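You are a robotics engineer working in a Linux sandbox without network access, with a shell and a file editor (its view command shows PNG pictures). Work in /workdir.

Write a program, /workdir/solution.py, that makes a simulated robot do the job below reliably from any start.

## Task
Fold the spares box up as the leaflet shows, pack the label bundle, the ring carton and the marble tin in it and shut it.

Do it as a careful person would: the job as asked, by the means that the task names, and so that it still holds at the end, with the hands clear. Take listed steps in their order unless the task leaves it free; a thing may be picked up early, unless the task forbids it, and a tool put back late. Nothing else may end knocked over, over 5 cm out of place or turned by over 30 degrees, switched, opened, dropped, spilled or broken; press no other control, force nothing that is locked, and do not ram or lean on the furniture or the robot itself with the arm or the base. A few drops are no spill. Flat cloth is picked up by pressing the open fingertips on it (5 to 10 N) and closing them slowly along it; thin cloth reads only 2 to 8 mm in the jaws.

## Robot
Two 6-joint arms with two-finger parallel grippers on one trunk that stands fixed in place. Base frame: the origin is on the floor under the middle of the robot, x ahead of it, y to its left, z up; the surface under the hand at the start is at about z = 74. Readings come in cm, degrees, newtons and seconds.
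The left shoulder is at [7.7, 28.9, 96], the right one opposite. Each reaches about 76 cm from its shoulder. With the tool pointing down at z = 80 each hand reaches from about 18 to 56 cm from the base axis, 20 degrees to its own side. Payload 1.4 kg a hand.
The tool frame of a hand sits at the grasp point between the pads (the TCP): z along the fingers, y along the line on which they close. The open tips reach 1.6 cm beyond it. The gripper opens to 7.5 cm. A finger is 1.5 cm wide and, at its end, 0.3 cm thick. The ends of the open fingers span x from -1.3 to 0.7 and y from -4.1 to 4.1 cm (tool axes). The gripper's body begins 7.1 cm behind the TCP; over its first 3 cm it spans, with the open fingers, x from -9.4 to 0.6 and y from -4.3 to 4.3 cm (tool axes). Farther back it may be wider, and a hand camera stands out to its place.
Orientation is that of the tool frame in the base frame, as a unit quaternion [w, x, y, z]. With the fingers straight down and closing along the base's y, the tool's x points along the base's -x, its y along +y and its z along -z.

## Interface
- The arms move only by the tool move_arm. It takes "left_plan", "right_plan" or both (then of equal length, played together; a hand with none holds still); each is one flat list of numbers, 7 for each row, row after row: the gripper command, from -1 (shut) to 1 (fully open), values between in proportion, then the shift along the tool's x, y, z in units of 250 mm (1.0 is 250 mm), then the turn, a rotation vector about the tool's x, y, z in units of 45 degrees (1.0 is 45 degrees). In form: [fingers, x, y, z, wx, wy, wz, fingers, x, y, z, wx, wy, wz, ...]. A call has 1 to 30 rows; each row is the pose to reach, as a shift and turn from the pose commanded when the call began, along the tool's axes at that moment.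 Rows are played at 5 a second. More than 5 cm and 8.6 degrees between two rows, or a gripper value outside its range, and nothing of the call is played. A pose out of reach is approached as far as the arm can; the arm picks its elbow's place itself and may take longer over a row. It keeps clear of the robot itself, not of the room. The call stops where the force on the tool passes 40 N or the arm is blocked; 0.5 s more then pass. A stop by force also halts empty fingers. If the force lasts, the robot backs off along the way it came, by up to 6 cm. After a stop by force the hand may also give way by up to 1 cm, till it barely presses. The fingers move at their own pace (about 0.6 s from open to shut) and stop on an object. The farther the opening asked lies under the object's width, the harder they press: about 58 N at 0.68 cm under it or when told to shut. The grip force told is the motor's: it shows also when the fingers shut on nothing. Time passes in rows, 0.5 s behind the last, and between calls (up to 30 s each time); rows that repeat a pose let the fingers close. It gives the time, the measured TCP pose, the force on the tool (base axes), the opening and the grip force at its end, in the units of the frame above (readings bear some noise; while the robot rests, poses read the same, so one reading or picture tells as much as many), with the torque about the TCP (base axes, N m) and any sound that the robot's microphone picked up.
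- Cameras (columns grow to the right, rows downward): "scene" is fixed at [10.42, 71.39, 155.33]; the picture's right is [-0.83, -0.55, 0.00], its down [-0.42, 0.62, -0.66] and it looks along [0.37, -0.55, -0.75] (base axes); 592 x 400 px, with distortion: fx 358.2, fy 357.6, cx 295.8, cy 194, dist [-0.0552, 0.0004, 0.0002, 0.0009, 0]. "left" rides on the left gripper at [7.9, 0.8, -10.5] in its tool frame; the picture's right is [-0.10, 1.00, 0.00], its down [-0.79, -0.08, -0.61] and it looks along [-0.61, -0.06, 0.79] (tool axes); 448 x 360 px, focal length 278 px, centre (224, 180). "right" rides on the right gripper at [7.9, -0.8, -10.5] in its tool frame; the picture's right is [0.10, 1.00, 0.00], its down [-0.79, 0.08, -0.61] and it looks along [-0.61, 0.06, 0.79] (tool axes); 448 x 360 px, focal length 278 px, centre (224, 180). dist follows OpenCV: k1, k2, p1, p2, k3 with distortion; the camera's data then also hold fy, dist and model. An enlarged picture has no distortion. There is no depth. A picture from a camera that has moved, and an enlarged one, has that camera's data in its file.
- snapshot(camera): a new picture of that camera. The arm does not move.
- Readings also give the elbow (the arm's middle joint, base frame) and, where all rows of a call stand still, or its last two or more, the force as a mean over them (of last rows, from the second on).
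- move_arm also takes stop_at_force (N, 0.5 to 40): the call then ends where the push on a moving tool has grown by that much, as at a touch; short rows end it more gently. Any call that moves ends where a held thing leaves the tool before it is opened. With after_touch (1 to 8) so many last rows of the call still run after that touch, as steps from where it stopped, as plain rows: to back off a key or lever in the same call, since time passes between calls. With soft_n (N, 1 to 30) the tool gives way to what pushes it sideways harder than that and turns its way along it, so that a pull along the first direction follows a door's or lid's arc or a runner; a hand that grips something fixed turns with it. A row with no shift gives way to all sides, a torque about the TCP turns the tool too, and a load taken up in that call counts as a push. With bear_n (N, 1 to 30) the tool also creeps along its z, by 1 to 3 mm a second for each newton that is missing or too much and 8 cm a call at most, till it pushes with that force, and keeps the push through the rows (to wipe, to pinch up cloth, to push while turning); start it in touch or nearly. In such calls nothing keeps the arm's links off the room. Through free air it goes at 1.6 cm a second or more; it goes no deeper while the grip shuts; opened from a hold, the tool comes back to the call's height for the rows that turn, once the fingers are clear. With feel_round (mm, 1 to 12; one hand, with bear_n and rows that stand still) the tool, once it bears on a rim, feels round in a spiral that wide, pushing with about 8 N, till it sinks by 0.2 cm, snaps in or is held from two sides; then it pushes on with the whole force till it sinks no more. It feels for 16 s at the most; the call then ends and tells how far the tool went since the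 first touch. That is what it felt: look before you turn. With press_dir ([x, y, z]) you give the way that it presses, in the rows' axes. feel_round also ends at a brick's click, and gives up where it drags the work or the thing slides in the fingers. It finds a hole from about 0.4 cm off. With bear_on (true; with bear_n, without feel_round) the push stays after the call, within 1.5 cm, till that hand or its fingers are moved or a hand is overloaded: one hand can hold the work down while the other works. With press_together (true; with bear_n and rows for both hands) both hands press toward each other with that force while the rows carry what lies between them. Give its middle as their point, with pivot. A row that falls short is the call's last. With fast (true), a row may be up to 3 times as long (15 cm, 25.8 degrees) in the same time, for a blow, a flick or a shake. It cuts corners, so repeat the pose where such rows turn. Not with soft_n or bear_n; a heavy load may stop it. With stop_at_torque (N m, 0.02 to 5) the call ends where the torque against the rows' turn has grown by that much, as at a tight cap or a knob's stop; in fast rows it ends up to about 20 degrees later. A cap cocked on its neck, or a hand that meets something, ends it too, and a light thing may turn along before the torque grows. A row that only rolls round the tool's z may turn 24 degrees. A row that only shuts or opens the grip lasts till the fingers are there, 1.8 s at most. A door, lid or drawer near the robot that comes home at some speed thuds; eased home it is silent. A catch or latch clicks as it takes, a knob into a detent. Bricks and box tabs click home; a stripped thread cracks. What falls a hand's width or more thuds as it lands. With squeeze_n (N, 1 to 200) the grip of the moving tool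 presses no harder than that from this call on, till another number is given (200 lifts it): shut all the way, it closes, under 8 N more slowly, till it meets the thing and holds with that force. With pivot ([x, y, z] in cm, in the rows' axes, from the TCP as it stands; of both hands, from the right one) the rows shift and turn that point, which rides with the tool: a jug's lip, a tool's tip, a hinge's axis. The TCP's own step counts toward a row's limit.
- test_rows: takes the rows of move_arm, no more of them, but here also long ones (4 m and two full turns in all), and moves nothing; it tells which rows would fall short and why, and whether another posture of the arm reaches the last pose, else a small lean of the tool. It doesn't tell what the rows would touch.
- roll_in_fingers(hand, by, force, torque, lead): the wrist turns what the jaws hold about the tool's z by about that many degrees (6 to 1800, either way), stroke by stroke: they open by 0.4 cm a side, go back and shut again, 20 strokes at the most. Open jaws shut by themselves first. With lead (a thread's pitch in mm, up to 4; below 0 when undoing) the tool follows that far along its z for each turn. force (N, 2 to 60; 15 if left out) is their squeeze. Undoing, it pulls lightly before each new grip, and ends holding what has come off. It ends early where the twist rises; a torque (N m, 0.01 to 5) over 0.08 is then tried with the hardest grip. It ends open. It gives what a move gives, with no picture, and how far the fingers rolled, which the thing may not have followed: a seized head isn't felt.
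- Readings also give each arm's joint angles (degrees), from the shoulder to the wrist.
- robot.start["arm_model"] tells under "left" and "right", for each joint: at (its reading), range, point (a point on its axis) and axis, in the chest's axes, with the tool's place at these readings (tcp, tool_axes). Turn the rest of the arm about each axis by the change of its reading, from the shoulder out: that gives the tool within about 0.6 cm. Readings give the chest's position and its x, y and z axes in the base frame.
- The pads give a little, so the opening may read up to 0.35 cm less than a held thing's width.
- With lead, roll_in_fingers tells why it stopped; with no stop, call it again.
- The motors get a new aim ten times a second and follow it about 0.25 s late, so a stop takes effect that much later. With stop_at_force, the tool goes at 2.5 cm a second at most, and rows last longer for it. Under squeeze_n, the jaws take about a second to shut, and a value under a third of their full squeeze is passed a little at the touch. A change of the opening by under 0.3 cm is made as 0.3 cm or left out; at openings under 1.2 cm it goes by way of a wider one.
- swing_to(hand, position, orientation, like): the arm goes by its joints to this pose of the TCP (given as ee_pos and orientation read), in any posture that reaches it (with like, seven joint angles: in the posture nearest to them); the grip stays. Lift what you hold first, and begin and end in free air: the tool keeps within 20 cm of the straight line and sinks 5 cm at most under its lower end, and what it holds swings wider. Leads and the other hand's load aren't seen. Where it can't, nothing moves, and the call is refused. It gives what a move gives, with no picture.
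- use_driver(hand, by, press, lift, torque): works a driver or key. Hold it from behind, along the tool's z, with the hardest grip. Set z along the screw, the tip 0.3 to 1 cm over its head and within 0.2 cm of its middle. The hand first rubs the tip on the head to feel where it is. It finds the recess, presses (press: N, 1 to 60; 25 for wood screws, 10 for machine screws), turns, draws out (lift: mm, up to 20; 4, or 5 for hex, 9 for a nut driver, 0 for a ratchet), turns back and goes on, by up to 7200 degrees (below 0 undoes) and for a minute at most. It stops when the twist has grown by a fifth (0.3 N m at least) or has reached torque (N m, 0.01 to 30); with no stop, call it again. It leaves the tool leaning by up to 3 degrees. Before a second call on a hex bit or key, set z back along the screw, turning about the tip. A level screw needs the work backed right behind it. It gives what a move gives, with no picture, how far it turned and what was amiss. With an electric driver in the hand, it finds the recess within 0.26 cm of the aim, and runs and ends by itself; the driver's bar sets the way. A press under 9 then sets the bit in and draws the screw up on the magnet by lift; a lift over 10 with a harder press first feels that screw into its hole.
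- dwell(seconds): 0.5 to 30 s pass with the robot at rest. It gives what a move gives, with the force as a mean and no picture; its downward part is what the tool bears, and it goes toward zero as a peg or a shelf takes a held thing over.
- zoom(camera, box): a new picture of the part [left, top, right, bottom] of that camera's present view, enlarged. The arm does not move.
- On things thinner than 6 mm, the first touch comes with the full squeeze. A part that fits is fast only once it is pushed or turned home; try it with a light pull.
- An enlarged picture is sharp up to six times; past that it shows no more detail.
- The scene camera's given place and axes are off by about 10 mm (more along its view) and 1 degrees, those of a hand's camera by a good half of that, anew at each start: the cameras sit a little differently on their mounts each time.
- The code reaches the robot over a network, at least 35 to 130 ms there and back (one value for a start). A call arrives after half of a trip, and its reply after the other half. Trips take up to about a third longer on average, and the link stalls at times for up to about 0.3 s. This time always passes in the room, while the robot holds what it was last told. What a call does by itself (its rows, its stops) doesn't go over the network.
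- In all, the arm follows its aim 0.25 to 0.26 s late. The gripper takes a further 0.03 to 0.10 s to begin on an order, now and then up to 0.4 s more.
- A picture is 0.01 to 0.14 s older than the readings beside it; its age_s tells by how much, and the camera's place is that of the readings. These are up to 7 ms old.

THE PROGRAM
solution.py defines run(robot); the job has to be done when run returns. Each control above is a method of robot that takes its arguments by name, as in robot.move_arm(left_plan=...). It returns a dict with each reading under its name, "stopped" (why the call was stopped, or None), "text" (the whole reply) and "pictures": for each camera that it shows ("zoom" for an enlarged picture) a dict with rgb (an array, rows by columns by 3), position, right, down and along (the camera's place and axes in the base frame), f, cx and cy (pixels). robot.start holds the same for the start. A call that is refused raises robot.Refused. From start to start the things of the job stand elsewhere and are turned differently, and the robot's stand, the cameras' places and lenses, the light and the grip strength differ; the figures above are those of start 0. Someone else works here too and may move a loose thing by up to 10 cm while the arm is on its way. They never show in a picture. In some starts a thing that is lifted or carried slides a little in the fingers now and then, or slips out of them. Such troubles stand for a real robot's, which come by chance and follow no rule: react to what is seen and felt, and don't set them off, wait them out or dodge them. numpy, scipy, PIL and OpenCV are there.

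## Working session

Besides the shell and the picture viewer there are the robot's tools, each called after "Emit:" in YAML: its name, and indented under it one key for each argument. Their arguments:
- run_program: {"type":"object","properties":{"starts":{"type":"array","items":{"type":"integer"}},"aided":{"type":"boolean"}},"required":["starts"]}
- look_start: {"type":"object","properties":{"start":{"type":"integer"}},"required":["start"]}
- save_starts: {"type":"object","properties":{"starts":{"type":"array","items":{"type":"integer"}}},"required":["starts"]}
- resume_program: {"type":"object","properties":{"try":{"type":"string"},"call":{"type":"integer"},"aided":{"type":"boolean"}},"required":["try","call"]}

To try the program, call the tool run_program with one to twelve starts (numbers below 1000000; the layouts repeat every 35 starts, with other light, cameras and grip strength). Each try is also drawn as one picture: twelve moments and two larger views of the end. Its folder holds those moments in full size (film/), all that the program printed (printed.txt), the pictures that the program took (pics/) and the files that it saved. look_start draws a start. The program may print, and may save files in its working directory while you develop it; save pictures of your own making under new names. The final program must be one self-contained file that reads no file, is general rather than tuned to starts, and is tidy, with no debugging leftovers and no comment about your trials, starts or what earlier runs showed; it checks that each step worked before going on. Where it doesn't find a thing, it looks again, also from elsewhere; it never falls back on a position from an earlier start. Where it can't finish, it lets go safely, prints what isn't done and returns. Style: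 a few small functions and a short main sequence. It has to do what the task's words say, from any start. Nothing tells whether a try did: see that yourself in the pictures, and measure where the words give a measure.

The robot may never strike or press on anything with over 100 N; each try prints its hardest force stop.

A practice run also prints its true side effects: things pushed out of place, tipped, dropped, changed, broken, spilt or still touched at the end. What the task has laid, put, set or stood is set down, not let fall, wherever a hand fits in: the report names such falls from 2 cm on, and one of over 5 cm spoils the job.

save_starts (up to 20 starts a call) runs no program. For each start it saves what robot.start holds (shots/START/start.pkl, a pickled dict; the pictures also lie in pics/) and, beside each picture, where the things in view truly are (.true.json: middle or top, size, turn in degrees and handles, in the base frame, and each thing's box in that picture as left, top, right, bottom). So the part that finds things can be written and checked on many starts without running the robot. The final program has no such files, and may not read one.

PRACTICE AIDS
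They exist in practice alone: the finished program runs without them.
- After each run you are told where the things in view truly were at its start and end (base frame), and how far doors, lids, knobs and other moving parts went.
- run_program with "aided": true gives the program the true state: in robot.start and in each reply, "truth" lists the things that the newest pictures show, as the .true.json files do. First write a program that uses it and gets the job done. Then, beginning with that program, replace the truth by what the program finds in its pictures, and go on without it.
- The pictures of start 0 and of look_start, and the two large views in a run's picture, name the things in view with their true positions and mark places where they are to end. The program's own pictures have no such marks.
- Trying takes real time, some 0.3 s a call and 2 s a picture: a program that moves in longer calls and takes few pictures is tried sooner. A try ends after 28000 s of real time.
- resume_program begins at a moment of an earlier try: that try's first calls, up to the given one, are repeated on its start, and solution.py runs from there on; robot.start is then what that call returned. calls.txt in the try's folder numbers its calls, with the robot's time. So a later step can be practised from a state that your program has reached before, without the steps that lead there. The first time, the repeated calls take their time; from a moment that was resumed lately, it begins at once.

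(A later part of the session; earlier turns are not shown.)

```bash
cd /workdir && cat parts/4_cal.py parts/4z_survey.py
```

```text
# ---------------------------------------------------------------- finding the blank and gauging the arms

FINGERTIPS = np.array([[0.55, -3.97, 1.4], [0.55, 3.97, 1.4]])
PARKED = {"left": (31, 39, 91), "right": (31, -34, 91)}
GAUGE_VIEWS = {
    "left": [(50, 22, 81, 165, 30, -100), (33, 32, 81, 140, 35, 110), (31, 35, 84, 100, 25, -40), (31, 7, 84, 85, 30, -70),
             (32, -2, 84, 125, 25, 40), (30, 15, 81, 200, 35, -140), (35, 18, 81, 245, 25, 60), (44, 35, 87, 270, 15, 110)],
    "right": [(49, -16, 88, 245, 25, 100), (42, 1, 82, 295, 25, 130), (30, -5, 80, 320, 35, 110), (29, -8, 83, 275, 25, 70),
              (36, -13, 83, 225, 25, 60), (34, 2, 82, 240, 30, 0), (40, 14, 80, 220, 30, 100), (31, 9, 85, 155, 10, 40)],
}


def park(bench, *arms):
    """Take the hands up and then back to their own sides."""
    routes = {}
    for arm in arms:
        tool, place = arm.goal.tool, np.array(PARKED[arm.side])
        routes[arm] = [way(np.r_[tool(0, 0, TIP)[:2], max(tool.t[2], 86)], tool.R, arm.goal.width),
                       way(place, pointing(bearing(place - SHOULDER[arm.side]) + 180), step=3)]
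    bench.move_both(routes)


def sight(bench, arm, picture, sweep):
    """Where the picture of the flat blank puts the arm's camera in the box frame, and how firmly; None if unclear."""
    rough, frames = aim_camera(picture, bench.box.inv @ arm.camera, sweep), folded({})
    x, information, matched = fit_edges(picture, lambda x: (nudged(rough, x), frames), [2] * 3 + [4] * 3, (14, 8, 5, 3, 3))
    if len(matched) < 60:
        return None
    doubt = np.linalg.inv(information + 1e-3 * np.eye(6)) + np.diag([0.08] * 3 + [0.15] * 3) ** 2
    return arm.joints, nudged(rough, x), np.linalg.cholesky(np.linalg.inv(doubt)).T


def solve_flaws(bench, arm, sights, pictures, box_spread):
    """Fit the arm's flaws and the box's place to these sights; gives the number of sights that agree."""
    tips = fingertip_pixels(pictures) if len(pictures) > 5 else None
    spread = np.r_[FLAW_SPREAD, box_spread * np.array([1, 1, 2])]

    def box_at(x):
        return on_table(*(bench.box.t[:2] + x[16:18]), bench.box.yaw + x[18])

    def misses(x):
        mount, parts = nudged(arm.mount, x[6:12]), []
        for joints, seen, weight in sights:
            camera = box_at(x).inv @ true_tool(arm.side, joints, x) @ mount
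            parts.append(weight @ np.r_[camera.t - seen.t, turned(camera.R @ seen.R.T)])
        if tips is not None:
            parts.append(1.5 * (pixels(pictures[0], mount.inv(FINGERTIPS)) - tips).ravel())
        return np.concatenate(parts + [x / spread])

    x = np.r_[arm.flaws, 0, 0, 0]
    for loss in ("soft_l1", "cauchy"):
        x = least_squares(misses, x, loss=loss, f_scale=1.5, x_scale=spread, ftol=1e-3).x
    agreeing = np.sum(np.abs(misses(x)[:6 * len(sights)]).reshape(-1, 6).max(1) < 8)
    arm.flaws, bench.box = x[:16], box_at(x)
    arm.goal = arm.goal._replace(tool=arm.tool)
    return agreeing


def gauge(bench, arm, box_spread):
    """Look at the flat blank from many sides to learn where the hand truly is; tells whether enough views agree."""
    sights, pictures, agreeing = [], [], 0
    for view in GAUGE_VIEWS[arm.side]:
        bench.move(arm, way(np.array(view[:3]), pointing(*view[3:])))
        pictures.append(bench.look(arm))
        seen = sight(bench, arm, pictures[-1], 10 if len(sights) < 3 else 5)
        if seen:
            sights.append(seen)
            agreeing = solve_flaws(bench, arm, sights, pictures, box_spread)
    park(bench, arm)
    return agreeing >= 5


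def reaching(arm, point, roll=None, toward=None, least=0, margin=22):
    """An orientation with the least lean at which the arm reaches the point in comfort."""
    outward = bearing(point - SHOULDER[arm.side])
    for lean in range(least, 50, 3):
        R = pointing(outward + 180 if roll is None else roll, lean, outward if toward is None else toward)
        if joints_for(arm.side, Frame(t=-arm.flaws[12:15]) @ way(point, R).tool)[2] > LOWEST[2] + margin:
            break
    return R


def view_blank(bench, arm, box_spread=2.5):
    """Look down on the flat blank; tells whether it lies about where expected."""
    point = bench.box(-3, 9, 17) if arm.side == "left" else bench.box(-3, -15, 15)
    point[0] = max(point[0], 31)
    bench.move(arm, way(point, reaching(arm, point, margin=35), step=3))
    picture = bench.look(arm)
    seen = sight(bench, arm, picture, 10)
    return seen is not None and solve_flaws(bench, arm, [seen], [picture], box_spread) == 1


def find_blank(bench):
    pictures = bench.robot.start["pictures"]
    for attempt in range(3):
        guesses = [search_blank(picture, stated_camera(picture)) for picture in pictures.values()]
        for bench.box, score in sorted(guesses, key=lambda guess: -guess[1]):
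            if score > 0.3 and abs(bench.box.yaw) < 70 and view_blank(bench, bench.left):
                return
        bench.move(bench.left, way(np.array([34 + 5 * attempt, 26 - 12 * attempt, 96]), pointing(180)))
        pictures = {camera: bench.picture(camera) for camera in ("scene", "left")}
    raise Stuck("the box's blank wasn't found")


def slide(bench, spots, start, target, posture=reaching, press=7):
    """Slide something from one frame to another under the shut fingers, which press on spots of it (its own frame)."""
    places = [start.toward(target, share) for share in np.linspace(0, 1, 6)]

    def at(arm, place, height, push=(0, 0, 0), step=1.0):
        return way(place(spots[arm]) + height * UP, posture(arm, place(spots[arm]) + 4 * UP), 0, 0, push, step)

    bench.move_both({arm: [at(arm, start, 7, step=3), at(arm, start, 2, step=2), at(arm, start, 0, -4 * UP, 0.7)] for arm in spots})
    routes = {}
    for arm, spot in spots.items():
        level, shift = arm.tip()[2] - start(spot)[2], target(spot) - start(spot)
        push = press * (0.6 * shift / max(np.linalg.norm(shift), 1.0) - UP)
        routes[arm] = [at(arm, start, level, -press * UP)] + [at(arm, place, level, push) for place in places + places[-1:] * 2]
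    bench.move_both(routes, in_step=True)
    bench.move_both({arm: [Way(arm.tool, 0, -2 * UP, 1), Way(Frame(t=8 * UP) @ arm.tool, 0, np.zeros(3), 2)] for arm in spots})


def lay_out(bench, target):
    """Bring the flat blank to where both hands can work on it."""
    for attempt in range(4):
        if np.linalg.norm((bench.box.t - target.t) * (1, 0.5, 0)) < 0.8 and abs(bench.box.yaw - target.yaw) < 2.5:
            return
        slide(bench, {arm: (np.clip(1.2 * (32 - bench.box(0, y, 0)[0]), 0, 7.5), y, 0)
                      for arm, y in ((bench.left, 18), (bench.right, -16.3))}, bench.box, target)
        bench.box = target
        park(bench, bench.right)
        if not view_blank(bench, bench.left):
            raise Stuck("the blank was lost from sight")


# ---------------------------------------------------------------- measuring the half-folded box

class View:
    """A hand's picture as maps of how clear its edges are and which way they run, blurred more and less."""

    def __init__(self, picture):
        rgb = blurred(picture["rgb"], 0.9)
        paper = (rgb[..., 2] > 0.86 * rgb[..., 1]) & (rgb[..., 1] > 1.3 * np.median(rgb[..., 1]))
        usable = picture["clear"] * (1 - 0.7 * cv2.dilate(np.float32(paper), np.ones((9, 9))))
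        down, across = np.gradient(np.log(rgb + 12), axis=(0, 1))
        doubled = ((across + 1j * down) ** 2).mean(-1)
        doubled /= abs(doubled) + 0.03 ** 2
        layers = np.float32(np.dstack([doubled.real, doubled.imag]))
        self.picture, self.camera = picture, picture["camera"]
        self.maps = {blur: np.dstack([gain * (blurred(layers * usable[..., None], blur) - blurred(layers * usable[..., None], blur + 5)), usable])
                     for blur, gain in ((FINE, 1.6), (COARSE, 4.0))}

    def expected_edges(self, box, angles, frames, blur):
        """Short pieces (from, to; box frame) of the edges that this view should show, weighted so that no line counts twice."""
        camera, bends = box.inv @ self.camera, np.array([angles.get(name, 0) for name in PANELS])
        ends = np.array([place_points(frames, EDGE_PANEL, EDGE_POINT + k * np.cross(UP, EDGE_NORMAL)) for k in (0, 0.5)])
        weights = np.where(EDGE_BEYOND < 0, 1, np.interp(bends[EDGE_PANEL], (15, 45), (0, 1)))
        at, ahead = np.complex64(pixels(self.picture, camera.inv(ends)) @ (1, 1j))
        shown = (weights > 0) & (abs(at - (224 + 135j)) < 270) & (card_depth(frames, camera.t, ends[0], -0.1) > 0.993)
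        at, run, weights = at[shown], (ahead - at)[shown] + 1e-6, np.float32(weights[shown])
        apart = (at[:, None] - at) / run
        crowd = np.maximum(1 - abs(apart.real), 0) * np.maximum(1 - abs(apart.imag * run) / (2 * blur + 3.5), 0) @ weights
        return ends[0, shown], ends[1, shown], weights / np.maximum(crowd, 1)

    def support(self, edges, R, t, blur):
        """How many pixels of these edges the picture shows, for each place (R, t) of the box."""
        R, t = self.camera.R.T @ R, self.camera.inv(t)
        at, ahead = (pixels(self.picture, part @ R.swapaxes(-1, -2) + t[:, None]) for part in edges[:2])
        run, seen = (ahead - at) @ (1, 1j) + 1e-6, sample(self.maps[blur], at)
        return (-(seen[..., :2] @ (1, 1j) * run.conj() / run).real - 0.13 * seen[..., 2]) * abs(run) @ edges[2]


FINE, COARSE = 1.2, 4
RANGES = {"side": (-6, 97), "ear": (-45, 110), "wing": (-6, 112)}
HINGE_PAIRS = (("front", "top"), ("top", "inner"), ("back", "lid"))


def possible(angles):
    return all(np.clip(angle, *RANGES.get(name[0], (-6, 99))) == angle for name, angle in angles.items())


class Fit:
    """A guess at the box's place and hinge angles, to be improved against views of it."""

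    def __init__(self, pictures, box, angles):
        self.views, self.box, self.angles, self.first = [View(picture) for picture in pictures], box, angles, angles

    def score(self, angles, blur, places=None):
        frames, places = folded(angles), places or (self.box.R[None], self.box.t[None])
        doubt = 0.8 * sum(min(abs(angle - self.first.get(name, 0)), 25) for name, angle in angles.items())
        return sum(view.support(view.expected_edges(self.box, angles, frames, blur), *places, blur) for view in self.views) - doubt

    def shift(self, reach, twist, count, blur):
        grid = np.stack(np.meshgrid(*[np.linspace(-1, 1, count)] * 2, np.linspace(-1, 1, count // 2 | 1)), -1).reshape(-1, 3)
        R, t = turn(np.outer(twist * grid[:, 2], UP)) @ self.box.R, self.box.t + grid * (reach, reach, 0)
        parts = np.array_split(np.arange(len(grid)), len(grid) // 2000 + 1)
        scores = np.concatenate([self.score(self.angles, blur, (R[part], t[part])) for part in parts])
        best = np.argmax(scores - 40 * (blur == COARSE) * np.linalg.norm(grid, axis=1))
        self.box = Frame(R[best], t[best])

    def aim(self):
        """Let each camera turn a little, as its place is known only roughly."""
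        swings = np.array([(i, j, 0) for i in range(-4, 5) for j in range(-4, 5)]) * 0.3
        for view in self.views:
            edges, stated = view.expected_edges(self.box, self.angles, folded(self.angles), FINE), view.picture["camera"]
            view.camera, turns = stated, stated.R @ turn(swings) @ stated.R.T
            scores = view.support(edges, turns @ self.box.R, turns @ (self.box.t - stated.t) + stated.t, FINE)
            view.camera = Frame(turns[np.argmax(scores - 20 * (swings ** 2).sum(1))].T @ stated.R, stated.t)

    def bend(self, blur, names, changes):
        """Try these changes of one hinge's angle, or pairs of changes of two."""
        guesses = [{**self.angles, **{name: self.angles.get(name, 0) + part for name, part in zip(names, np.ravel(change))}}
                   for change in changes]
        self.angles = max(filter(possible, guesses), key=lambda guess: self.score(guess, blur)[0], default=self.angles)

    def improve(self, worked, loose, reach):
        self.shift(reach, min(2.5 * reach, 20), int(3.4 * reach) | 1, COARSE)
        self.shift(0.6, 2, 7, FINE)
        pairs = [pair for pair in HINGE_PAIRS if pair[0] in worked and pair[1] in worked]
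        for pair in pairs:
            self.bend(COARSE, pair, np.mgrid[-98:99:7, -99:100:11].reshape(2, -1).T)
        for name in worked:
            self.bend(COARSE, [name], np.arange(-120, 121, 4))
        for changes, blur in ((np.arange(-15, 16, 3), COARSE), (np.arange(-4, 5), FINE)):
            for name in loose:
                self.bend(blur, [name], changes)
            for pair in pairs:
                self.bend(blur, pair, np.outer(changes, (2, -2)))
            self.shift(0.45, 1, 7, FINE)
            self.aim()
        self.merit = self.score(self.angles, FINE)[0]
        return self


def measure_box(bench, pictures, expected):
    """Update the box's place and hinge angles; the hinges in expected have been worked on and may stand anyhow."""
    loose = [name for name in PANELS if name in expected or (abs(bench.angles.get(name, 0)) > 3 and name not in bench.locked)]
    fits = []
    for reach, twist, enough in ((4, 0, 450), (12, 0, 300), (12, 35, 400), (12, -35, 0)):
        for guess in (expected, {})[:1 + bool(expected)]:
            fits.append(Fit(pictures, bench.box @ Frame(turn(twist * UP)), {**bench.angles, **guess}).improve(expected, loose, reach))
            fits[-1].merit += 15 * (guess is expected) - 2 * abs(twist)
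        best = max(fits, key=lambda fit: fit.merit)
        if best.merit > enough:
            break
    if best.merit < 250:
        raise Stuck("the box isn't made out in the pictures")
    bench.box, bench.angles = best.box, best.angles
    return best


def look_down(bench, arm, y):
    """The waypoint from which a hand's camera looks down on the box, from beyond its own end."""
    point, s = bench.box(0, y, 17), 1 if arm.side == "left" else -1
    return way(point, reaching(arm, point, bench.box.yaw + 180 - 80 * s, bearing(bench.box(6, y - 10 * s, 0) - point) if s > 0 else None, 16), 0, step=3)


def survey(bench, expected={}):
    """Look at the box with both hands' cameras, and update its place and hinge angles."""
    views = {bench.left: 33 if bench.box.t[1] < 9 else 18, bench.right: -14}
    bench.move_both({arm: arm.unwound([look_down(bench, arm, y)]) for arm, y in views.items()})
    measure_box(bench, [bench.look(arm) for arm in views], expected)
```

```bash
cd /workdir && cat parts/5_fold.py
```

```text
# ---------------------------------------------------------------- folding

EASING = np.linspace(0, 1, 25) ** 1.3


def slope(angle):
    """The direction (inward, up) of a panel that is folded by this angle."""
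    return np.array([-np.cos(np.radians(angle)), np.sin(np.radians(angle))])


def bent_by(bench, *names):
    return sum(bench.angles.get(name, 0) for name in names)


def hinge_frame(bench, name, along):
    """A frame on the table under a flat panel's hinge: x away from the panel, y along the hinge."""
    panel = PANELS[name]
    axis = np.array([*panel.axis, 0.0])
    return bench.box @ Frame(np.column_stack([np.cross(axis, UP), axis, UP]), (*panel.hinge, 0) + along * axis)


def aside(bench, arm, goal):
    """A waypoint like goal, but on the arm's own side of the box, out of the other hand's way."""
    x, y, z = goal.tool.t
    y = max(y, bench.box.t[1] + 14) if arm.side == "left" else min(y, bench.box.t[1] - 17)
    place = np.array([np.clip(x, 30, 44), y, max(z, TABLE + 11)])
    swing = bearing(place - SHOULDER[arm.side]) - bearing(goal.tool.t - SHOULDER[arm.side])
    return Way(Frame(turn(swing * UP) @ goal.tool.R, place), goal.width, np.zeros(3), 3)


def come_in(bench, arm, *route, **options):
    bench.move(arm, aside(bench, arm, route[0]), *route, **options)


def let_go(bench, *arms, height=7.5):
    """Ease the hands' push, take them straight up to a height over the table, and then aside; one that holds the box down goes last."""
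    routes = {}
    for arm in arms:
        if arm.goal.width < min(arm.width - 0.1, 1):
            bench.release(arm)
        here, goal = arm.tool, arm.goal
        above = Way(Frame(t=max(0, TABLE + height - arm.tip()[2]) * UP) @ here, goal.width, np.zeros(3), 1.5)
        route = [*[Way(here, goal.width, goal.push * share, 1) for share in (0.6, 0.3, 0)], above, aside(bench, arm, above)]
        routes[arm] = [goal] * 4 + route if goal.push[2] < -9 and len(arms) > 1 else route
    count = max(map(len, routes.values()))
    bench.move_both({arm: (route + route[-1:] * 4)[:count] for arm, route in routes.items()}, in_step=True)


def hold_down(bench, arm, spot, roll, force, width=5.0, lean=0, toward=None, brace=(0, 0)):
    """Press the card to the table at a spot (box frame) with the fingertips, and stay so."""
    point, roll = bench.box((*spot, CARD)[:3]), bench.box.yaw + roll
    R = reaching(arm, point, roll, roll + 180 if toward is None else bench.box.yaw + toward, lean)
    come_in(bench, arm, way(point + 9 * UP, R, width), way(point + 2 * UP, R, width), way(point, R, width, push=-3 * UP, step=0.7),
            *[way(point, R, width, push=bench.box.R @ (*brace, -force) * share) for share in (0.5, 0.75, 1, 1)])


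class Lever:
    """The rear finger of an open hand at work on a panel, placed by its distance from the hinge and its height."""

    def __init__(self, bench, arm, name, along, length, roll, effort, grip):
        self.bench, self.arm, self.hinge, self.flat = bench, arm, hinge_frame(bench, name, along), bent_by(bench, name) < 9
        self.length, self.roll, self.effort, self.grip = length, roll, effort, grip
        self.finger, self.lean = -np.sign(roll), 8

    def at(self, u, z, forward=0, up=0, step=1.0, width=OPEN, lean=0):
        R = self.hinge.R @ pointing(self.roll, self.lean + lean)
        return way(self.hinge(u, 0, z), R, width, self.finger, self.hinge.R @ (forward, 0, up), step)

    def tip(self):
        return self.hinge.inv(self.arm.tip(self.finger))[::2]

    def move(self, *route):
        self.bench.move(self.arm, *route)

    def meet_edge(self, gap):
        """Set the fingertip down, below the panel if that overhangs, and push its pad against the edge; tells whether that resists."""
        at, length = self.at, self.length
        self.move(at(-gap - length, 1.3), *[at(-gap - length, 0, 0, -3, 0.5)] * 2)
        u, z = self.tip()
        floor, press, self.lean = (z, -2, 8) if z > -0.6 else (-0.9, 0, 14)
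        for forward in (6, 8, 9):
            self.move(*[at(u + 0.5, floor, forward * share, press) for share in (0.5, 1, 1)])
            u = self.tip()[0]
            if u > -0.7 - length:
                break
        if u > 1.6 - length:
            return False
        self.move(*[at(u, floor - 0.3, self.grip * share, 1.5 * press) for share in (0.6, 0.9, 0.9)])
        return True

    def pry(self):
        """Lift the flat panel by the friction of the pad on its edge; gives the height to which it held."""
        at, length, grip, lift, angle = self.at, self.length, self.grip, 0.6 * self.effort, 0
        u, z = self.tip()
        shift = u + length

        def on_edge(angle):
            c, s, up = np.cos(np.radians(angle)), np.sin(np.radians(angle)), np.interp(angle, (0, 2, 12), (-1.5, 1, lift))
            return at(shift - length * c, z + length * s, grip * c + up * s, up * c - 0.7 * grip * s)

        for stage in np.split(42 * EASING, (13, 19)):
            self.move(*map(on_edge, stage))
            u, rise = self.tip() - (0, z)
            if np.hypot(min(u - shift, 0), rise) < length - 1.1 or u - shift > 1.5 - length * np.cos(np.radians(stage[-1])):
                self.move(at(u - 1, 4.5))
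                self.withdraw()
                break
            angle = np.degrees(np.arcsin(np.clip(rise / length, 0, 0.9)))
            shift, lift = u + length * np.cos(np.radians(angle)), lift + np.clip(0.15 * (stage[-1] - angle), -1, 1)
        self.hinge, self.lean = self.hinge @ Frame(t=(np.clip(shift - 0.3, -1.5, 1.5), 0, 0)), 8
        return length * np.sin(np.radians(angle))

    def withdraw(self):
        self.move(self.at(-1.2 - self.length, 0.6 * self.tip()[1]))

    def behind(self, angle, force, step=0.8):
        """The waypoint at which the finger, from behind the panel, holds it at this angle."""
        c, s, late = np.cos(np.radians(angle)), np.sin(np.radians(angle)), np.clip((angle - 45) / 40, 0, 1)
        edge = np.array([-self.length * c, max(self.length * s - 1.3, 0.1)])
        face = (self.length - 1.1) * np.array([-c, s]) + (-0.15 * s, CARD / 2 - 0.15 * c)
        along = np.interp(angle, (25, 60, 85, 120, 160), (5, 0, 0, -0.4 * force, 0))
        return self.at(*(edge + late * (face - edge)), force * s + along * c, force * c - along * s / 2, step,
                       np.interp(angle, (45, 85, 140, 170), (OPEN, 3, 3, 2)), np.interp(angle, (85, 160), (0, 14)))

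    def angle(self):
        u, z = self.tip()
        return np.degrees(np.arctan2(z - CARD / 2, -u))

    def loosen(self, gaps):
        """Pry the panel up, if it is still flat, till its edge stays off the table; each try begins one of the gaps behind it."""
        if self.flat:
            come_in(self.bench, self.arm, self.at(2 - self.length, 7.5, step=2.5, width=3), self.at(1 - self.length, 3.5, step=2, width=5))
            for gap in gaps:
                if not self.meet_edge(gap) or self.pry() > 2.1:
                    break
            self.withdraw()
        else:
            come_in(self.bench, self.arm, self.at(-0.9 - self.length, 9, step=2.5), self.at(-0.9 - self.length, 2, step=1.5))
        return self

    def fold(self, end):
        """Fold the loosened panel to the angle end, hold it there, and let it spring back."""
        force, done = self.effort, min(88, end - 15)
        angles = [angle for angle in (6, 9, 12, 15, 19, 24, 30, 37, 45, 52, 60, 67, 74, 81) if angle < done]
        self.move(self.at(-0.9 - self.length, 0.1), *[self.behind(angle, force * min(1, angle / 60)) for angle in (*angles, done, done)])
        for attempt in range(8):
            lag = done - self.angle()
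            force, goal = min(force + np.clip(0.2 * lag, -2, 2), 11), min(end, done + np.clip(32 - 1.5 * lag, 0, 30))
            self.move(*[self.behind(angle, force) for angle in (*np.linspace(done, goal, 4)[1:], goal)])
            if done == end:
                break
            done = goal
        self.bench.wait(1)
        self.move(*[self.behind(end * (0.55 + 0.45 * share), 0.5 * force * share, 1.2) for share in np.linspace(1, 0, 6)])


def side_lever(bench, name):
    return Lever(bench, bench.left, name, -2.3 if name[1] < 0 else -3, 5.3, 90, 5.3, 11)


def fold_side(bench, name, end):
    holding, gaps = {-1: (((8, -6.3), 190, 18, 0, 35, 80, (-6, 0)), (1.1, 0.5, 1.9)),
                     1: (((-4.5, 1), 275, 18, 0, 30, 50, (3, 0)), (1.1, 1.9, 0.6))}[name[1]]
    hold_down(bench, bench.right, *holding)
    side_lever(bench, name).loosen(gaps).fold(end)
    let_go(bench, bench.left, bench.right)


def ear_ways(s, e, angle):
    """The directions (box frame) along an ear at this angle, and in which it swings on."""
    c, n = np.cos(np.radians(angle)), np.sin(np.radians(angle))
    return np.array([-s * n, e * c, 0]), np.array([-s * c, -e * n, 0])


def fold_back_ear(bench, name, end):
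    """Sweep a back ear round with the outer fingertip, pushing low so that its side stays upright."""
    s = name[1]

    def at(angle, rise=0.0, gap=0.0, step=0.8):
        along, ahead = ear_ways(s, 1, angle)
        lean, z, width = (np.interp(angle, (0, 50, 120), values) for values in ((3, 6, 20), (1.3, 1.4, 1.8), (5.5, 3.5, 3)))
        R = pointing(268, lean, bearing(ahead))
        point = (s * 10.15, 7.57, z + rise) + 4.3 * along - (CARD / 2 + gap) * ahead - R @ (0.6, -0.25 * s * (angle > 90), 0)
        return way(bench.box(point), bench.box.R @ R, width, -s, 1.5 * bench.box.R @ ahead * (gap == 0), step)

    hold_down(bench, bench.right, (2, -16), 180, 10)
    swing_ear(bench, bench.left, at, bench.angles.get(name, 0), end)


FINGER = np.array([(x, y, -h) for h, back, thick in ((0, -0.7, 0.25), (1.5, -2.3, 0.5)) for x in (0.6, back) for y in (0, thick)])


def fold_front_ear(bench, name, end):
    """Sweep a front ear round with the inner finger and pinch it toward its side, which the back ear props up."""
    s = name[1]
    R = reaching(bench.right, bench.box(s * 9, -4, 4), bench.box.yaw + 270, bench.box.yaw + (65 if s > 0 else 90), 10, 15)
    offsets = FINGER * (1, s, 1) @ R.T @ bench.box.R

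    def at(angle, rise=0.0, gap=0.0, step=0.8):
        along, ahead = ear_ways(s, -1, angle)
        reach = np.interp(angle, (0, 90, 140), (5.0, 4.2, 4.2))
        point = (s * 10.15, -7.57, 3.5 + 0.7 * rise) + reach * along - (np.max(offsets @ ahead) + CARD / 2 + gap) * ahead
        width = np.clip(10.15 - s * point[0] + np.interp(angle, (95, 130), (3.0, CARD / 2)), 2.0, OPEN)
        return way(bench.box(point), R, width, s, 2 * bench.box.R @ ahead * (gap == 0 and angle < 110), step)

    hold_down(bench, bench.left, (-2, 15), 190, 10)
    swing_ear(bench, bench.right, at, bench.angles.get(name, 0), end)


def swing_ear(bench, arm, at, start, end):
    """Take an ear well past square, as it springs back, along the waypoints that at gives for its angles."""
    start = min(start, 0)
    come_in(bench, arm, at(start, 6.5, 2, 2.5), at(start, gap=2, step=1.5), *map(at, np.linspace(start, 45, 5)))
    bench.move(arm, *map(at, (60, 75, 90, 90)))
    bench.move(arm, *map(at, np.linspace(102, end, 5)), at(end), at(end))
    bench.wait(1)
    bench.move(arm, *[at(angle, gap=0.1, step=1.2) for angle in np.linspace(end, 70, 5)], at(70, 6.5, 0.3, 1.5))
    let_go(bench, bench.left, bench.right, height=9)


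def arch_rim(bench):
    """Lift the flat inner wall's edge into an arch till the first crease, at the arch's crown, gives."""
    def lifting(rise, extra=0):
        return lever.at(u + rise ** 2 / 22, z + rise, lever.grip + extra, np.interp(rise, (0, 0.4, 2.3, 3.3), (-1.5, 0.7, 0.1, -0.6)))

    lever = Lever(bench, bench.right, "front", 2, 11.2, 90, 3.4, 13)
    come_in(bench, bench.right, lever.at(-11, 7.5, step=2.5))
    if lever.meet_edge(1.3):
        u, z = lever.tip()
        lever.move(*map(lifting, 4.2 * EASING), lifting(4.2), lifting(4.2))
        if lever.tip()[0] < u + 1.7:
            lever.move(*[lifting(4.5, 2)] * 5)
    u, z = lever.tip()
    lever.move(lever.at(u - 0.5, z), lever.at(u - 2, 7.5, step=1.5))


class Front:
    """The right hand at work on the front wall and its rolled rim; places are (inward, up) from the wall's hinge."""

    def __init__(self, bench, cant):
        self.bench, self.arm, self.cant, self.hinge = bench, bench.right, cant, hinge_frame(bench, "front", 2)

    def at(self, place, lean, width, finger=0, push=(0, 0), step=0.8):
        R = self.hinge.R @ turn((0, -lean, 0)) @ pointing(90, self.cant, -90)
        return way(self.hinge(place[0], 0, place[1]), R, width, finger, self.hinge.R @ (push[0], 0, push[1]), step)

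    def move(self, *route, **options):
        self.bench.move(self.arm, *route, **options)

    @staticmethod
    def on_inner(front, top, inner, length):
        return (0, CARD / 2) + 5.33 * slope(front) + 0.69 * slope(front + top) + length * slope(front + top + inner)

    def pinch_rim(self, front, total):
        """Stand the inner wall up from these angles with the outer finger, till it lies along the pad, and shut the fingers on it."""
        def lifting(total, force=0, back=0, width=OPEN, step=0.6):
            u, z = self.on_inner(front, total - front, 0, 5.2) - np.interp(total, (29, 66), (2.0, 3.3)) * slope(66)
            return self.at((u - back, max(z, 0.6)), 24, width, -1, (force, 0), step)

        total = min(total, 66)
        start = lifting(total, 0, 2.2, step=1.5)
        self.move(start._replace(tool=Frame(t=7 * UP) @ start.tool, step=2.5), start)
        self.move(*[lifting(angle, 4 + 0.1 * (66 - angle)) for angle in (*np.linspace(total, 66, 5), 66)])
        self.move(*[lifting(66, 3, 0, width) for width in (5, 2.5, 0)])
        self.bench.grip(self.arm, 200)

    def crease_walls(self):
        """With the pinched inner wall, fold the wall's top past square and then the wall up, and let both spring back."""
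        def holding(front, top, push=(0, 0), width=0):
            return self.at(self.on_inner(front, top, 0, 1.9), 90 - front - top, width, 0, push)

        self.move(*[holding(0, top, (4, -5)) for top in (70, 85, 100, 113, 113, 113)])
        self.bench.wait(1)
        self.move(*[holding(front, 108 - front / 6 - front, 4.5 * slope(front + 90)) for front in (10, 25, 40, 54, 54, 54)])
        self.move(holding(42, 54, 2 * slope(132)), holding(30, 60), *[holding(30, 60, width=OPEN)] * 4)

    def wall_angle(self):
        u, z = self.hinge.inv(self.arm.tip(-1))[::2]
        return np.degrees(np.arctan2(z - CARD / 2, -u - 0.15))

    def stand_wall(self):
        """Push the wall upright with the outer finger, while the inner one passes over the inner wall."""
        def standing(front, lean, width, force):
            return self.at((0, CARD / 2) + 4.3 * slope(front) - 0.15 * slope(front + 90), lean, width, -1, force * slope(front + 90))

        rest, across = [bent_by(self.bench, name) for name in ("front", "top", "inner")], slope(155)
        rim = 5.5 * slope(rest[0])
        rim -= np.clip((OPEN - (self.on_inner(*rest, 5.5) - rim) @ across) / 2, 0.5, 1.5) * across
        come_in(self.bench, self.arm, self.at(rim + 7.5 * slope(65), 25, OPEN, -1, step=2), self.at(rim - slope(65), 25, OPEN, -1, step=1.5))
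        force, stages = 5.5, [(front, 20 + 0.34 * front) for front in (35, 50, 65, 78, 78) if front > rest[0] - 10]
        self.move(*[standing(front, lean, OPEN, force * front / 88) for front, lean in stages])
        force += np.clip(0.12 * (79 - self.wall_angle()), -2.5, 1.5)
        for attempt in range(4):
            self.move(*[standing(88, 50, OPEN, force)] * 3)
            if self.wall_angle() > 86:
                break
            force += min(0.3 * (90 - self.wall_angle()), 2.5)
        self.move(*[standing(88, 50, width, force) for width in (6.8, 6.1, 6.1)], squeeze_n=200)
        return force

    def roll(self):
        """Take the inner wall down over the ears with the inner finger, while the outer one keeps the wall upright."""
        def rolling(total):
            inner, strain = max(total - 180, 8), np.clip((total - rest) / 33, 0, 1)
            tip = self.on_inner(88, total - 88 - inner, inner, 3.8) - 0.15 * slope(total + 90)
            span = tip - (-0.4, np.interp(total, (180, 215, 245, 270), (3.8, 2.5, 1.8, 1.5)))
            push = strain * np.interp(total, (180, 190, 215, 260), (5.5, 8, 8, 3)) * slope(np.interp(total, (230, 270), (270, 300)))
            return self.at(tip, bearing(span), np.linalg.norm(span), 1, push + (0.85 * (1 - strain) * need, 0))

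        need, rest = self.stand_wall(), 88 + bent_by(self.bench, "top", "inner")
        for stage in ((150, 160, 170), (180, 184), (174, 165), (180, 190, 197), (205, 215), (225, 235), (247, 260)):
            self.bench.work({self.arm: list(map(rolling, (*stage, stage[-1])))})
            if self.arm.width > self.arm.goal.width + 0.8 or self.arm.tip()[2] > self.arm.goal.tool(0, 0, TIP)[2] + 1.8:
                raise Stuck("the inner wall has caught on something")

    def seat_tabs(self):
        """Squeeze the two walls together at their feet, which brings the tabs over their slots, and rock them in."""
        self.bench.work({self.arm: [self.at((1.1, 0.2), 0, 2.9, push=(0, -3))] * 3})
        for lean, squeeze in ((0, 200), (-4, 30), (-4, 14)):
            self.move(*[self.at((0.35, 0.6), lean, 0)] * 6, squeeze_n=squeeze)
        self.move(*[self.at((0.35, 0.8), 0, 2)] * 3, *[self.at((0, 0.8), 0, OPEN)] * 4, squeeze_n=200)
        self.bench.work({self.arm: [self.at((0, 11), 0, OPEN)]})


def hold_floor(bench):
    hold_down(bench, bench.left, (-2.5, 1.5), 230, 16, 0, 25, 285, (0, -3))


def crease_front(bench):
    front, total = Front(bench, 20), bent_by(bench, "front", "top", "inner")
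    hold_floor(bench)
    if total < 14:
        arch_rim(bench)
    else:
        come_in(bench, bench.right, front.at((-9, 12), 24, OPEN, step=2.5))
    front.pinch_rim(bent_by(bench, "front"), max(total, 25))
    front.crease_walls()
    let_go(bench, bench.left, bench.right, height=11)


def roll_front(bench):
    front = Front(bench, 12)
    if bent_by(bench, "front") < 78:
        hold_floor(bench)
        front.roll()
    else:
        press_rim(bench)
        if bench.clicks >= 2:
            return
        come_in(bench, bench.right, front.at((1.1, 8), 0, 5, step=2), front.at((1.1, 1), 0, 5))
    front.seat_tabs()
    let_go(bench, bench.left, bench.right, height=9)


def press_rim(bench):
    """Press the front wall's rim down, so that the tabs go right home."""
    rim, R = bench.box(0, -7.4, 5.7), bench.box.R @ pointing(90)
    park(bench, bench.right)
    come_in(bench, bench.left, way(rim + 3 * UP, R, 5), way(rim + 0.8 * UP, R, 5, step=0.7))
    for forces in ((5, 10, 16, 22), (25, 28), (31, 34)):
        if forces[0] < 28 or bench.clicks < 2:
            bench.move(bench.left, *[way(rim, R, 5, push=-force * UP) for force in np.repeat(forces, 3)])
    let_go(bench, bench.left, height=10)
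```

```bash
cd /workdir && cat parts/6_lid.py parts/8_job.py
```

```text
# ---------------------------------------------------------------- the lid

def table_under_near_wing(bench):
    """Feel, beside the near wing, whether the table reaches so far."""
    point = bench.box(-12.4, 11, 0)
    R = reaching(bench.left, point, bench.box.yaw + 245)
    come_in(bench, bench.left, way(point + 9 * UP, R, 0), way(point + UP, R, 0), *[way(point - 1.5 * UP, R, 0, push=-2 * UP, step=0.6)] * 2)
    found = bench.left.tip()[2] > TABLE - 1.4
    let_go(bench, bench.left, height=9)
    return found


def loosen_wing(bench, s):
    """Hold a wing flat and tip the box up about its crease, so that the wing's edge stays off the table afterwards."""
    hinge, right = hinge_frame(bench, ("wing", s), 0), bench.right

    def at(angle, width=0, rise=0.0, step=1.2):
        box = hinge @ Frame(turn((0, -angle, 0))) @ hinge.inv @ bench.box
        return way(box(1 - 3 * s, -7.55, 2.8 + rise), box.R @ pointing(180, 13 + 19 * s), width, step=step)

    come_in(bench, right, at(0, 4, 6, 2.5), at(0, 4))
    hold_down(bench, bench.left, (s * 10.7 + 0.3, 22), 180 - 90 * s, 16, 0)
    bench.grip(right, 200)
    bench.move(right, *map(at, (8, 16, 24, 32, 40, 44, 44, 44, 36, 28, 22)))
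    let_go(bench, bench.left, height=12)
    bench.move(right, *map(at, (15, 8, 3, 0)))
    let_go(bench, right, height=9)


def fold_lid_panel(bench, name, end):
    """Fold a wing or the flap right over onto the lid, so that it springs back to a little past square."""
    holding, gaps, along, *working = {
        ("wing", -1): (((1, 19.5), 190, 15, 0, 38, 80, (-3, 1)), (1.1, 0.5, 1.9), 23, -90, 5.2, 10),
        ("wing", 1): (((-3, 16), 290, 16, 0, 31, 76, (3, 1)), (1.3, 2.1, 0.8), -19.7, 90, 4.5, 9),
        "flap": (((-3, 19.5), 150, 16, 0, 35, 80, (0, 4)), (2.2, 1.7, 2.8), -3, -90, 4.2, 10)}[name]
    lever = Lever(bench, bench.left, name, along, 4.45, *working)
    bench.move(bench.left, lever.at(-3, 13, step=3, width=3))
    hold_down(bench, bench.right, *holding)
    lever.loosen(gaps).fold(end)
    let_go(bench, bench.left, bench.right, height=11)


def on_lid(angle, length):
    """A place (inward, up from the back wall's hinge) on the lid when it has swung by this angle; the wall goes first."""
    return (0, CARD / 2) + 5.29 * slope(min(angle, 90)) + length * slope(angle)


def behind_lid(bench, angle, force=2.0, shift=(0, 0), step=1.2):
    """The waypoint at which the shut fingers hold the lid at this angle from outside."""
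    hinge, stand_off = hinge_frame(bench, "back", 0), np.interp(angle, (20, 60, 90, 170), (3.0, 1.2, 0.3, CARD / 2))
    u, z = on_lid(angle, np.interp(angle, (20, 55, 90), (13.2, 12.2, 9.0))) - np.interp(angle, (135, 150), (0, 1.5)) * slope(angle) - stand_off * slope(angle + 90) + shift
    forward, up = force * slope(angle + 90)
    R = hinge.R @ pointing(-90, np.interp(angle, (60, 100, 150), (45, 32, 38)))
    return way(hinge(u, 0, z), R, 0, 0, hinge.R @ (forward, 0, up), step)


def on_flap(bench, angle, width=0.0, reach=2.3, step=1.2):
    """The waypoint at which the fingers pinch the folded flap when the lid has swung by this angle."""
    hinge, flap = hinge_frame(bench, "back", 0), angle + bench.angles["flap"]
    u, z = on_lid(angle, 14.73) + reach * slope(flap)
    return way(hinge(u, 0, z), hinge.R @ pointing(-90, 90 - flap), width, step=step)


def raise_lid(bench):
    """Lift the lid by its flap, then stand it and the back wall up from behind, and let them spring back."""
    left, start = bench.left, max(bench.angles.get("back", 0) + bench.angles.get("lid", 0), 0)
    bench.move(left, on_flap(bench, start, 3.2, 9, 3))
    hold_down(bench, bench.right, (3, -1), 270, 16, 0, 28, 90, (0, 2))
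    if start < 10:
        bench.move(left, on_flap(bench, start, 3.2))
        bench.grip(left, 30)
        bench.move(left, *[on_flap(bench, angle) for angle in (12, 24, 36, 48, 48, 36, 26, 20)])
        bench.move(left, *[on_flap(bench, 20, 3.5)] * 3, on_flap(bench, 20, 3.5, 7.5))
    bench.move(left, behind_lid(bench, 13, 0, (-8, 9), 2.5), behind_lid(bench, 13, 0, (-6, 0.5), 2), behind_lid(bench, 13, 0),
               *[behind_lid(bench, angle) for angle in (*range(20, 91, 10), 90)])
    bench.move(left, *[behind_lid(bench, angle, 0) for angle in (75, 60, 45)], behind_lid(bench, 45, 0, (-9, -1), 2), look_down(bench, left, 33))
    let_go(bench, bench.right)


def astride(bench, angle, flap, force=0.0, gap=0.0, shift=(0, 0), step=0.8):
    """The waypoint at which the right hand has one finger on the lid and the other on its flap, at these angles."""
    hinge, inward = hinge_frame(bench, "back", 0), slope(angle + flap + 90)
    tip = on_lid(angle, 14.73) + 3.0 * slope(angle + flap) - (CARD / 2 + gap) * inward + shift
    span = on_lid(angle, np.interp(flap, (55, 105), (12.5, 10.8))) - CARD / 2 * slope(angle + 90) + shift - tip
    R = hinge.R @ turn((0, bearing(span * (-1, 1)), 0)) @ pointing(-90, 20, 90)
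    forward, up = -force * slope(angle) - (0, 1.5 * (shift == (0, 0)))
    return way(hinge(tip[0], 0, tip[1]), R, np.linalg.norm(span), -1, hinge.R @ (forward, 0, up), step)


def backing(bench, force, shift=(0, 0), step=0.8):
    """The waypoint at which the left hand's shut fingers hold the back wall upright."""
    hinge = hinge_frame(bench, "back", 0)
    return way(hinge(shift[0] - 0.45, 0, 4.2 + shift[1]), hinge.R @ pointing(-90, 38), 0, 0, hinge.R @ (force, 0, -0.5 * force), step)


def pressing(bench, angle, force, step=0.8):
    hinge, (u, z) = hinge_frame(bench, "back", 0), on_lid(angle, 12.3) + (0, CARD / 2)
    return way(hinge(u, 0, z), hinge.R @ turn((0, 5, 0)) @ pointing(-90, 20, 90), 5.5, 1, -force * UP, step)


def shut_lid(bench):
    left, right = bench.left, bench.right
    hold_down(bench, right, (10.5, -3.2, 5.45), 180, 10, 0, 43, 90)
    bench.move(left, behind_lid(bench, 40, 0, (-5, 5), 3), behind_lid(bench, 40, 0, (-3, 0), 2), *[behind_lid(bench, angle) for angle in range(40, 101, 10)])
    bench.move(left, *[behind_lid(bench, angle) for angle in (110, 120, 130, 138)])
    here = right.tool
    bench.move(right, Way(here, 0, np.zeros(3), 0.5), Way(Frame(t=bench.box.R @ (1, -3, 3)) @ here, 0, np.zeros(3), 1),
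               Way(Frame(t=bench.box.R @ (0, -10, 8)) @ here, 0, np.zeros(3), 2))
    bench.move(left, *[behind_lid(bench, angle) for angle in (146, 152)])
    bench.move(right, astride(bench, 150, 50, 0, 1, (6, 1.5), 2), astride(bench, 150, 50, 0, 1, (1, 1.5), 1.5), astride(bench, 156, 50, 0, 0.3))
    bench.move(left, behind_lid(bench, 152, 0, (-1, 1.5)), backing(bench, 0, (-3, 4), 1.5), backing(bench, 0, (-3, 0.5), 1.5), backing(bench, 1))
    for angle, flap, force in ((156, 65, 2), (156, 80, 4), (157, 92, 5.5), (159, 104, 7), (163, 104, 7), (167, 102, 6)):
        bench.move_both({left: [backing(bench, force + 1)] * 2, right: [astride(bench, angle, flap, force)] * 2}, in_step=True)
    bench.move_both({left: [backing(bench, 3)] * 2, right: [astride(bench, 167, 90, 0, 0.5), pressing(bench, 168, 2)]}, in_step=True)
    for angle, force in ((173, 4), (178, 6), (181, 8), (182, 12)):
        bench.move_both({left: [backing(bench, 3)] * 2, right: [pressing(bench, angle, force)] * 2}, in_step=True)
    bench.move_both({left: [backing(bench, 0), backing(bench, 0, (-2, 0))], right: [pressing(bench, 182, 8)] * 2}, in_step=True)
    bench.move(right, pressing(bench, 180, 0), pressing(bench, 172, 0))
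    let_go(bench, left, right, height=14)
# ---------------------------------------------------------------- the job

def retreat(bench):
    """Let go and take both hands clear, whatever has happened."""
    for attempt in range(3):
        try:
            bench.recover()
            return let_go(bench, bench.left, bench.right, height=12)
        except (Stuck, bench.robot.Refused) as why:
            print("While taking the hands clear:", why)


def tried(bench, step, *arguments):
    """Run a step and tell whether it ran through; if not, the hands are taken clear."""
    try:
        step(*arguments)
        bench.recover()
        return True
    except Stuck as why:
        print("A step was broken off:", why)
        retreat(bench)
        return False


def achieve(bench, what, done, step, expected={}, place=None, tries=4):
    """Repeat a step, with the box at a place and a look at it after each time, till it is seen to be done."""
    for attempt in range(tries):
        if done():
            return
        if place:
            tried(bench, line_up, bench, place)
        guess = expected if tried(bench, step, bench) else {name: bent_by(bench, name) for name in expected}
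        if not any(tried(bench, survey, bench, guess) for look in range(2)):
            raise Stuck("the box was lost from sight")
    if not done():
        raise Stuck(f"couldn't {what}")


def crease(bench, name, fold, least, end, expected, place):
    """Fold a panel so far that it stays at the angle least or more; each time a little farther."""
    def step(bench):
        nonlocal end
        rest = bent_by(bench, name)
        end = min(end + (least + 3 - rest) * 1.5 * (rest > least - 20), 178)
        fold(bench, name, end)

    achieve(bench, f"fold the {name if isinstance(name, str) else name[0]}", lambda: bent_by(bench, name) >= least, step, expected, place, 5)


def line_up(bench, target):
    """Slide the box to where the next step needs it, unless it lies there."""
    def step(bench):
        spots = {bench.left: (0, 24, 0), bench.right: (0, 0 if bent_by(bench, "front", "top", "inner") > 15 else -12, 0)}
        slide(bench, spots, bench.box, target)
        bench.box = target
        let_go(bench, bench.left, bench.right)

    achieve(bench, "slide the box into place", lambda: np.linalg.norm((bench.box.t - target.t) * (1, 0.5, 0)) < 1.3
            and abs(bench.box.yaw - target.yaw) < 4.5, step, tries=3)


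TRAY_PLACE, LID_PLACE = on_table(37.5, 14.6, 1), on_table(37.2, 3, 0)


def set_up(bench):
    """Find the blank, clear the table for it, lay it out between the hands and gauge them on it."""
    def needed(points):
        return any(within(bench.box.toward(TRAY_PLACE, share).inv(points), margin).any()
                   for share, margin in ((0, 0), (0.33, 0.8), (0.67, 0.8), (1, 2.8)))

    find_blank(bench)
    park(bench, bench.left)
    gauge(bench, bench.right, 2.5)
    for thing in reversed(THINGS):
        tried(bench, make_room, bench, thing, needed)
    park(bench, bench.right)
    view_blank(bench, bench.left, 0.5)
    lay_out(bench, TRAY_PLACE)
    if not (gauge(bench, bench.left, 2.5) and gauge(bench, bench.right, 0.01)):
        raise Stuck("the hands' cameras don't make out the blank")
    survey(bench)


def near_side_place(bench):
    """The tray's place, or one as much farther out as the left hand needs to get behind the near side."""
    behind = Frame(t=(-3, 0, 0)) @ TRAY_PLACE @ bench.box.inv @ side_lever(bench, ("side", -1)).at(-6.5, 0).tool
    return Frame(t=(max(bench.left.crowding(behind) - 2, 0), 0, 0)) @ TRAY_PLACE


def fold_sides(bench):
    for s, place in ((-1, near_side_place(bench)), (1, TRAY_PLACE)):
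        crease(bench, ("side", s), fold_side, 80, 154 + 2 * s, {("ear", s, 1): -15, ("ear", s, -1): -15, ("side", s): 84}, place)


def fold_ears(bench):
    for e, fold, least, end in ((1, fold_back_ear, 84, 166), (-1, fold_front_ear, 78, 158)):
        for s in (-1, 1):
            crease(bench, ("ear", s, e), fold, least, end, {("ear", s, e): least + 6}, TRAY_PLACE)


def fold_front(bench):
    achieve(bench, "crease the front wall", lambda: bent_by(bench, "front") > 17 and bent_by(bench, "top", "inner") > 40,
            crease_front, dict(front=28, top=56), TRAY_PLACE, 6)
    rolled = dict(front=90, top=88, inner=92)
    achieve(bench, "roll the inner wall in till its tabs click", lambda: bench.clicks >= 2, roll_front, rolled, TRAY_PLACE, 6)
    tried(bench, press_rim, bench)
    bench.angles.update(rolled)
    bench.locked = [*rolled, *[name for s in (-1, 1) for name in (("side", s), ("ear", s, -1))]]
    bench.angles.update({name: 90 for name in bench.locked[3:]})
    survey(bench)


def fold_lid(bench):
    line_up(bench, LID_PLACE)
    for wing in (("wing", -1), ("wing", 1)):
        if wing[1] > 0 or table_under_near_wing(bench):
            tried(bench, achieve, bench, "loosen a wing", lambda: bent_by(bench, wing) > 8, partial(loosen_wing, s=wing[1]), {wing: 18}, LID_PLACE, 3)
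        crease(bench, wing, fold_lid_panel, 87, 174, {wing: 95}, LID_PLACE)
    crease(bench, "flap", fold_lid_panel, 42, 98, dict(flap=55), LID_PLACE)
    achieve(bench, "raise the lid", lambda: bent_by(bench, "back", "lid") > 22, raise_lid, dict(back=33, lid=0))


def pack_things(bench):
    for thing in THINGS:
        achieve(bench, f"pack the {thing.name}", partial(is_packed, bench, thing), partial(pack, thing=thing), tries=6)


def shut_box(bench):
    achieve(bench, "shut the lid", lambda: bent_by(bench, "back", "lid") > 172, shut_lid, dict(back=88, lid=93, flap=86))


STEPS = {"lay the blank out": set_up, "stand the sides up": fold_sides, "fold the ears in": fold_ears,
         "roll the front wall over": fold_front, "fold the lid up": fold_lid, "pack the three things": pack_things,
         "shut the box": shut_box}


def run(robot):
    bench, open_steps = Bench(robot), list(STEPS)
    try:
        for what, step in STEPS.items():
            step(bench)
            open_steps.remove(what)
    except (Stuck, robot.Refused) as why:
        print(f"Stopped: {why}. Not done: {', '.join(open_steps)}.")
        retreat(bench)
    tried(bench, park, bench, bench.left, bench.right)
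```

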